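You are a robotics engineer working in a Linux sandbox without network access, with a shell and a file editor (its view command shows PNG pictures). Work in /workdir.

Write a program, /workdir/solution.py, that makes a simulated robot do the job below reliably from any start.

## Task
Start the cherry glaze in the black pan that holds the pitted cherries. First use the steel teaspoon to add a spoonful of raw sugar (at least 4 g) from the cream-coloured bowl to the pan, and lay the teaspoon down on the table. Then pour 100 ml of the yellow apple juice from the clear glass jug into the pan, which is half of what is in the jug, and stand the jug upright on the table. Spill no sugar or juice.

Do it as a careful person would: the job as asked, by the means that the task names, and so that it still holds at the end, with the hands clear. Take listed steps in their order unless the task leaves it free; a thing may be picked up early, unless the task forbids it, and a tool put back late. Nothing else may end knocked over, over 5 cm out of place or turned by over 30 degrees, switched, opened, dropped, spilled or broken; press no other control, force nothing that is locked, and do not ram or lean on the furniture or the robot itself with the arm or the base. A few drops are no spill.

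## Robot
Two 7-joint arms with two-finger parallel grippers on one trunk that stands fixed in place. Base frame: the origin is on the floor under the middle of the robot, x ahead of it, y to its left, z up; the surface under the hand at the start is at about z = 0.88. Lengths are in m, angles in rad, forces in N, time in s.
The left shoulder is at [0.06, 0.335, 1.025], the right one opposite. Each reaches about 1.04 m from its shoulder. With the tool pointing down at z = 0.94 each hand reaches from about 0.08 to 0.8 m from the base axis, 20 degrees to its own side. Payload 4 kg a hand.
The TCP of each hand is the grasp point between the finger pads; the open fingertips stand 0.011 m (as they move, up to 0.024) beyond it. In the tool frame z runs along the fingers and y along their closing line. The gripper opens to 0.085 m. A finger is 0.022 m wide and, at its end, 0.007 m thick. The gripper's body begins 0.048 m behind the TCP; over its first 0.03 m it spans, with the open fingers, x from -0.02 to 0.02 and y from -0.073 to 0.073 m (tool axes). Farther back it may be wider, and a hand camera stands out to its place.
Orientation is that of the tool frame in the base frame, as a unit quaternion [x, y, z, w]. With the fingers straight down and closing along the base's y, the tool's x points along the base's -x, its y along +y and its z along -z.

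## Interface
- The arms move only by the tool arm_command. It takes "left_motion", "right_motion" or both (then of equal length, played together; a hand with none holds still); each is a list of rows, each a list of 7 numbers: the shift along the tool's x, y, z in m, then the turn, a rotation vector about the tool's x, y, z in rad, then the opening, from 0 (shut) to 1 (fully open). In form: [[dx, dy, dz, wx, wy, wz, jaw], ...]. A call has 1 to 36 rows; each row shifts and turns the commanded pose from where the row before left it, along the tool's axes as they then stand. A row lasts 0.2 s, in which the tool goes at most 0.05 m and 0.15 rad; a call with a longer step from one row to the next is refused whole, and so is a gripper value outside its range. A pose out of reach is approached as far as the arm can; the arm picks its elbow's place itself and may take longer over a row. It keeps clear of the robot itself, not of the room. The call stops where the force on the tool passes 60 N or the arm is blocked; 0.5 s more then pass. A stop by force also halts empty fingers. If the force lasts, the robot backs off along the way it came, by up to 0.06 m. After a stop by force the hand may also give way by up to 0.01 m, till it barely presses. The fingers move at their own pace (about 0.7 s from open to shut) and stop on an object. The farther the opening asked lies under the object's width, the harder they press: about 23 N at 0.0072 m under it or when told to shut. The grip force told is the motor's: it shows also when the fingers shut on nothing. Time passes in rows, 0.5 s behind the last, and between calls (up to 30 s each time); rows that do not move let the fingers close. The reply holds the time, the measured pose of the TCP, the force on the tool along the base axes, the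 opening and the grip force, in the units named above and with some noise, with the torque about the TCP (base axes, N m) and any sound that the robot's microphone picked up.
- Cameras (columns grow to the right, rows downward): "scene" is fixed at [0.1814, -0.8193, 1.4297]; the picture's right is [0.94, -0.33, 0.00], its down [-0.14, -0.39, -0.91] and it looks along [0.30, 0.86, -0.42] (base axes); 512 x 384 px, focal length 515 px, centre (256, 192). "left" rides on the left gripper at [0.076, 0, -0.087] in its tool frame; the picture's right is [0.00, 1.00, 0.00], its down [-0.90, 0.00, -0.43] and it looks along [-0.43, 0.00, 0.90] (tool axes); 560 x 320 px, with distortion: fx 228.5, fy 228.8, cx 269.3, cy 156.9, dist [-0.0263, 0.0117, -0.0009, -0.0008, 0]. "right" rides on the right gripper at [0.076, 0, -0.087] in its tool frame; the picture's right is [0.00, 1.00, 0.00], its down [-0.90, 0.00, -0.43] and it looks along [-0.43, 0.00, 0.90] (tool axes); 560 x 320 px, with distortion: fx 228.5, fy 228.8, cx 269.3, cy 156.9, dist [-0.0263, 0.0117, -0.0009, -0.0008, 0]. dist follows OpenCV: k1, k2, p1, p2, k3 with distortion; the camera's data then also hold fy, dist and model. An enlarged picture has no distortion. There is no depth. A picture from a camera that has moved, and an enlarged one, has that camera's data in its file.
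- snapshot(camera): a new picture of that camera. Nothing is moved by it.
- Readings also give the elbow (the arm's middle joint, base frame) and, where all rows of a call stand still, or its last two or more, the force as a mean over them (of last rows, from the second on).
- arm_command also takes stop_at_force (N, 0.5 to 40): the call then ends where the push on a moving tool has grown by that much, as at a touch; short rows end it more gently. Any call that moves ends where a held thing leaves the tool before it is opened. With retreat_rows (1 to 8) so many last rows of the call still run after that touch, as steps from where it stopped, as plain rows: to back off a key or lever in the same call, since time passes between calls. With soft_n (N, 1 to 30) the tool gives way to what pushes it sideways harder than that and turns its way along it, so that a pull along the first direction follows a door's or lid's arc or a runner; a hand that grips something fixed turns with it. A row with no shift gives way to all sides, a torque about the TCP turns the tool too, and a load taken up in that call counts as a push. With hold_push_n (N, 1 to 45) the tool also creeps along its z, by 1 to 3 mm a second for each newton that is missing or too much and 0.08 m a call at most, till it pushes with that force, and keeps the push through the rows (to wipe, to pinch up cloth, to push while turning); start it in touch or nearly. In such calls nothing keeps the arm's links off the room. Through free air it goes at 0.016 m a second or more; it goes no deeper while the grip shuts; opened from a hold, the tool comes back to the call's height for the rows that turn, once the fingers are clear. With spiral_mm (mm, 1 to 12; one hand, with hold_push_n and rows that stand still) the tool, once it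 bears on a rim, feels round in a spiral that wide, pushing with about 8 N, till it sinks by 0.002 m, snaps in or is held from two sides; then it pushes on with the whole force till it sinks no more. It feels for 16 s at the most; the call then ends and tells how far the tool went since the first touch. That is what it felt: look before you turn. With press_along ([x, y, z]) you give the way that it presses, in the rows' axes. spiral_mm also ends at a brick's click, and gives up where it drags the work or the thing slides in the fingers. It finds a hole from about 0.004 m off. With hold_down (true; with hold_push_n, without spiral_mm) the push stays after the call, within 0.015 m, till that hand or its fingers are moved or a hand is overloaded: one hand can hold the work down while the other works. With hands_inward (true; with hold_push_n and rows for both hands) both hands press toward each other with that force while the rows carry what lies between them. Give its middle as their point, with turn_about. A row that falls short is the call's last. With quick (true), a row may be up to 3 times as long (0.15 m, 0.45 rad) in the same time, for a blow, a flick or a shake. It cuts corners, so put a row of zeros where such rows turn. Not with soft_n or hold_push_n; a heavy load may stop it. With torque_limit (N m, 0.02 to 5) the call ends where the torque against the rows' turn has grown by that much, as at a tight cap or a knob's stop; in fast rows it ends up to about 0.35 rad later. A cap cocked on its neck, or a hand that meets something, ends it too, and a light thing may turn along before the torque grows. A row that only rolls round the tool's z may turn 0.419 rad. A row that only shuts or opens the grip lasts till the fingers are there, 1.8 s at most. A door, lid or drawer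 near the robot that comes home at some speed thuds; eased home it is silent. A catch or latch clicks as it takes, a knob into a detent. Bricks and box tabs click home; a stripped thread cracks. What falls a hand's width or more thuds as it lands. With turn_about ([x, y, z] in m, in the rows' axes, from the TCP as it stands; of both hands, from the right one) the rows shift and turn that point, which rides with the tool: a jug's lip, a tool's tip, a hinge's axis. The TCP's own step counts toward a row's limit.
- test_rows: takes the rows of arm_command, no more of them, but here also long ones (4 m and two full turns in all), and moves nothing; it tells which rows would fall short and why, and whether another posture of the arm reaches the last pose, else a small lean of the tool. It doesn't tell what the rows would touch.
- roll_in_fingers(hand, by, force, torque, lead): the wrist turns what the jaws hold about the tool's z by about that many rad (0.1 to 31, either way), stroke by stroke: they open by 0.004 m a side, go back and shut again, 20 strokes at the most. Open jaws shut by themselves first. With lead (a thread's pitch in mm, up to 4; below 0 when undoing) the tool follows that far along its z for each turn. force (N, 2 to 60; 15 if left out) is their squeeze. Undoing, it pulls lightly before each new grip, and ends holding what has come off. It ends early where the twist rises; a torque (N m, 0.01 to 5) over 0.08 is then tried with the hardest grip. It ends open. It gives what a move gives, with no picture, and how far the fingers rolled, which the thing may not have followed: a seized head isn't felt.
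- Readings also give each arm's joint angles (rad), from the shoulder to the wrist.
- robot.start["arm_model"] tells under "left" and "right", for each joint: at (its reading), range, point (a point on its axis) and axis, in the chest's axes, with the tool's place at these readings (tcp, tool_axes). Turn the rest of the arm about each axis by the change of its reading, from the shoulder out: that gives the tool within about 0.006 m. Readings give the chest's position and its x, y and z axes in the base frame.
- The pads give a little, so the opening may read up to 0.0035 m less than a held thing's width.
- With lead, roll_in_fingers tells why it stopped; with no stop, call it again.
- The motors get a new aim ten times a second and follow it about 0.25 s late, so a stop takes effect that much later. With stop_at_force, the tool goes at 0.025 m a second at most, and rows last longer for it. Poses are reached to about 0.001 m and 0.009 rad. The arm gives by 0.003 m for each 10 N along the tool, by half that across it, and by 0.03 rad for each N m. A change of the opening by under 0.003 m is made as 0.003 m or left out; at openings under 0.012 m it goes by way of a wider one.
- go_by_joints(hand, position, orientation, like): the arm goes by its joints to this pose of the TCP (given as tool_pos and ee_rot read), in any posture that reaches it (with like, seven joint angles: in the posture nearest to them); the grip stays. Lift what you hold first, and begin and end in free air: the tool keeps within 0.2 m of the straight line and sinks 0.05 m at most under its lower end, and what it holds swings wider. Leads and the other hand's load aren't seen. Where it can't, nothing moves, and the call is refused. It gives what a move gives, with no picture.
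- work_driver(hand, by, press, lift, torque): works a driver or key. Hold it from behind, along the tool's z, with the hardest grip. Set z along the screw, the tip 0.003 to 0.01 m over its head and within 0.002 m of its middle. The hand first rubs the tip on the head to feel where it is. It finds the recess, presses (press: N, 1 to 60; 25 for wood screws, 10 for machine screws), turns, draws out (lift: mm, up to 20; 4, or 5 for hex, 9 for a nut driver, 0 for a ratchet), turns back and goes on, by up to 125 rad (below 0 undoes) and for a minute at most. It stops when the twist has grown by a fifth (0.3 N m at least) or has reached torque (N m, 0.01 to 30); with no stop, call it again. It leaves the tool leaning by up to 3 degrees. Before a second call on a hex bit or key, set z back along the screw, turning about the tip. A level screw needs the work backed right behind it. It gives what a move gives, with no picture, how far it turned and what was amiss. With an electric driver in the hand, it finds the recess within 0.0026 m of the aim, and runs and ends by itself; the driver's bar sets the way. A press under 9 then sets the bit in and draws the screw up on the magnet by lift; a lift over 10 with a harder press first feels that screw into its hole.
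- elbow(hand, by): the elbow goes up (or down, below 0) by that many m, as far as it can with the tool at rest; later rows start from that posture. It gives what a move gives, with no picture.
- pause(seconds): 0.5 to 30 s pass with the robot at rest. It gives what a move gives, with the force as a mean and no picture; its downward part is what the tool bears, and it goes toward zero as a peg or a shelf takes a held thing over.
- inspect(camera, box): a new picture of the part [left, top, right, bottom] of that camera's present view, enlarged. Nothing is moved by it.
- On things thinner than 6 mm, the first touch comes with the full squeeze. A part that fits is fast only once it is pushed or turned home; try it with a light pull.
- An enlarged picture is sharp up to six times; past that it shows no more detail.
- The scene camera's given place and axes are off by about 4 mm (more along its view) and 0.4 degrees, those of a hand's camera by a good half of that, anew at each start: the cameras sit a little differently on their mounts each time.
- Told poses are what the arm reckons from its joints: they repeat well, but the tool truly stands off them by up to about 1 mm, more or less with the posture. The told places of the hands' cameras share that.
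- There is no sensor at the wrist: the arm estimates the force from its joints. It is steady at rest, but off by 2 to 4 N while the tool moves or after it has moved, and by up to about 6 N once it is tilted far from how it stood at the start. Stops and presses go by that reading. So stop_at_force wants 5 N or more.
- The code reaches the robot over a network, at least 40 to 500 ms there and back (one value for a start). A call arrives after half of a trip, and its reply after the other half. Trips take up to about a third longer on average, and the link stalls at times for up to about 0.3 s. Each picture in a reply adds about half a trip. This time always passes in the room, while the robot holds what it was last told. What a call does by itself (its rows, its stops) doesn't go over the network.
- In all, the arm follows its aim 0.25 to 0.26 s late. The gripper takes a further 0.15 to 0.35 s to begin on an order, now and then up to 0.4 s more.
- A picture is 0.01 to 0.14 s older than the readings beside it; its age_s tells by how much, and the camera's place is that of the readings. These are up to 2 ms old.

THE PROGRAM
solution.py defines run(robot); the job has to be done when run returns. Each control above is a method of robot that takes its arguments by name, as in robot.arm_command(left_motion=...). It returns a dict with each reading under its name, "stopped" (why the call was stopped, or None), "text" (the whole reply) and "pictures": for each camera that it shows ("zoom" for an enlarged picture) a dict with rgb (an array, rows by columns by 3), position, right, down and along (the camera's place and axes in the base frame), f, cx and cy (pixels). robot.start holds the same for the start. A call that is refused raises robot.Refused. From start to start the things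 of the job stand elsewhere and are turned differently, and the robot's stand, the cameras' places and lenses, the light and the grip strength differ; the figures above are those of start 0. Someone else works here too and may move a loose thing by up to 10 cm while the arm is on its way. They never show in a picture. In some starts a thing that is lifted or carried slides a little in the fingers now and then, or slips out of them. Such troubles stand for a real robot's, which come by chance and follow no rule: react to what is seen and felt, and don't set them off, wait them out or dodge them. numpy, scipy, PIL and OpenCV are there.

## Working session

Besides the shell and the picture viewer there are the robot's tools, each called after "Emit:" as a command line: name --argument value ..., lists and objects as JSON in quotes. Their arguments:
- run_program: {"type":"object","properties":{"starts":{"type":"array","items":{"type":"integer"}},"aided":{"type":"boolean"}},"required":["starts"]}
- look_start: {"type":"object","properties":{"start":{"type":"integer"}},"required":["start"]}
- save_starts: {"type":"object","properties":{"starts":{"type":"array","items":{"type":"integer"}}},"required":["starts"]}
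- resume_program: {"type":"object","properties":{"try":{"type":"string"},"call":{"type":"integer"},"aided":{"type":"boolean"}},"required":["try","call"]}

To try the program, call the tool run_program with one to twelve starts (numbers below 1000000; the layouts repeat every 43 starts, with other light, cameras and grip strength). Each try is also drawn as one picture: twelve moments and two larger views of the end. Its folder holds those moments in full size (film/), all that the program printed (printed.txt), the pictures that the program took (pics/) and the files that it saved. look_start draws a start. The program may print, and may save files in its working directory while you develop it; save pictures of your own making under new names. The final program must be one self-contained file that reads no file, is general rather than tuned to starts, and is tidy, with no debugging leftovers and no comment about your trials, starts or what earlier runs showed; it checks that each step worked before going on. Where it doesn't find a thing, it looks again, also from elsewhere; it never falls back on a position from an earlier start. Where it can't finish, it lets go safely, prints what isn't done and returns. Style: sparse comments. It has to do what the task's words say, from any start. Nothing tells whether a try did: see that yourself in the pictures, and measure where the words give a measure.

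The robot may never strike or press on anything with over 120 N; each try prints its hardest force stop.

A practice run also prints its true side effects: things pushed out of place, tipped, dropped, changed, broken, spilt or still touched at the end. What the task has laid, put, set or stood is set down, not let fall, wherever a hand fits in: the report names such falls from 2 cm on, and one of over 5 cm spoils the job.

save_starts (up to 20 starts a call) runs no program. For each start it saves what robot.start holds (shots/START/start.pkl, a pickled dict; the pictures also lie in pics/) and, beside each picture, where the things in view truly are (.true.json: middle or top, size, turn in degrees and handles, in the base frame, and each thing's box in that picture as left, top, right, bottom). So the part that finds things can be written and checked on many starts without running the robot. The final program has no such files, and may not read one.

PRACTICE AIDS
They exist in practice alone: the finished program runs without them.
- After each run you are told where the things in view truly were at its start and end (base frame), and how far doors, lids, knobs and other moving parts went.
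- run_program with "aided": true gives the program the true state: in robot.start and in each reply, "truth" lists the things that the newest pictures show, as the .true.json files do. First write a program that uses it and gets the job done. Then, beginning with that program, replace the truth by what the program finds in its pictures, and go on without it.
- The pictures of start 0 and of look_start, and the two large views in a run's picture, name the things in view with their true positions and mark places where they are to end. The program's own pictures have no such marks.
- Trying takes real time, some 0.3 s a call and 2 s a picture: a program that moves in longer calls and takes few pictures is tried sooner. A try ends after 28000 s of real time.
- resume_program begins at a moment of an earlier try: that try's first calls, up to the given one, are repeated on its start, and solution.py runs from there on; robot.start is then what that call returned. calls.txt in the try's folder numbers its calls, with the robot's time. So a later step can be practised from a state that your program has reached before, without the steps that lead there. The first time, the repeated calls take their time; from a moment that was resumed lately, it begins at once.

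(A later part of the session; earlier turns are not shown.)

View /workdir/v/c.png

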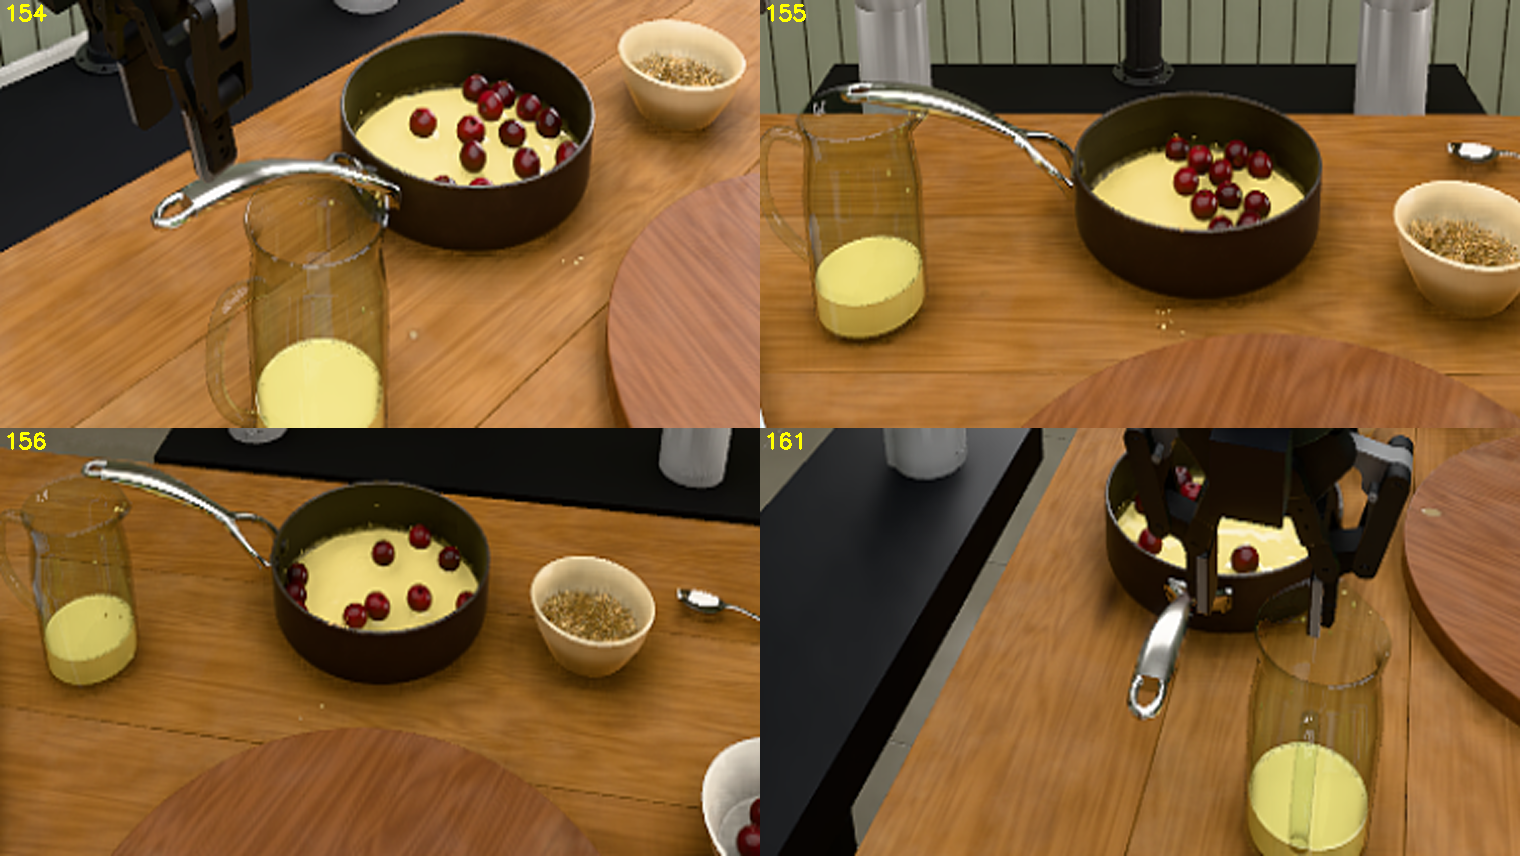

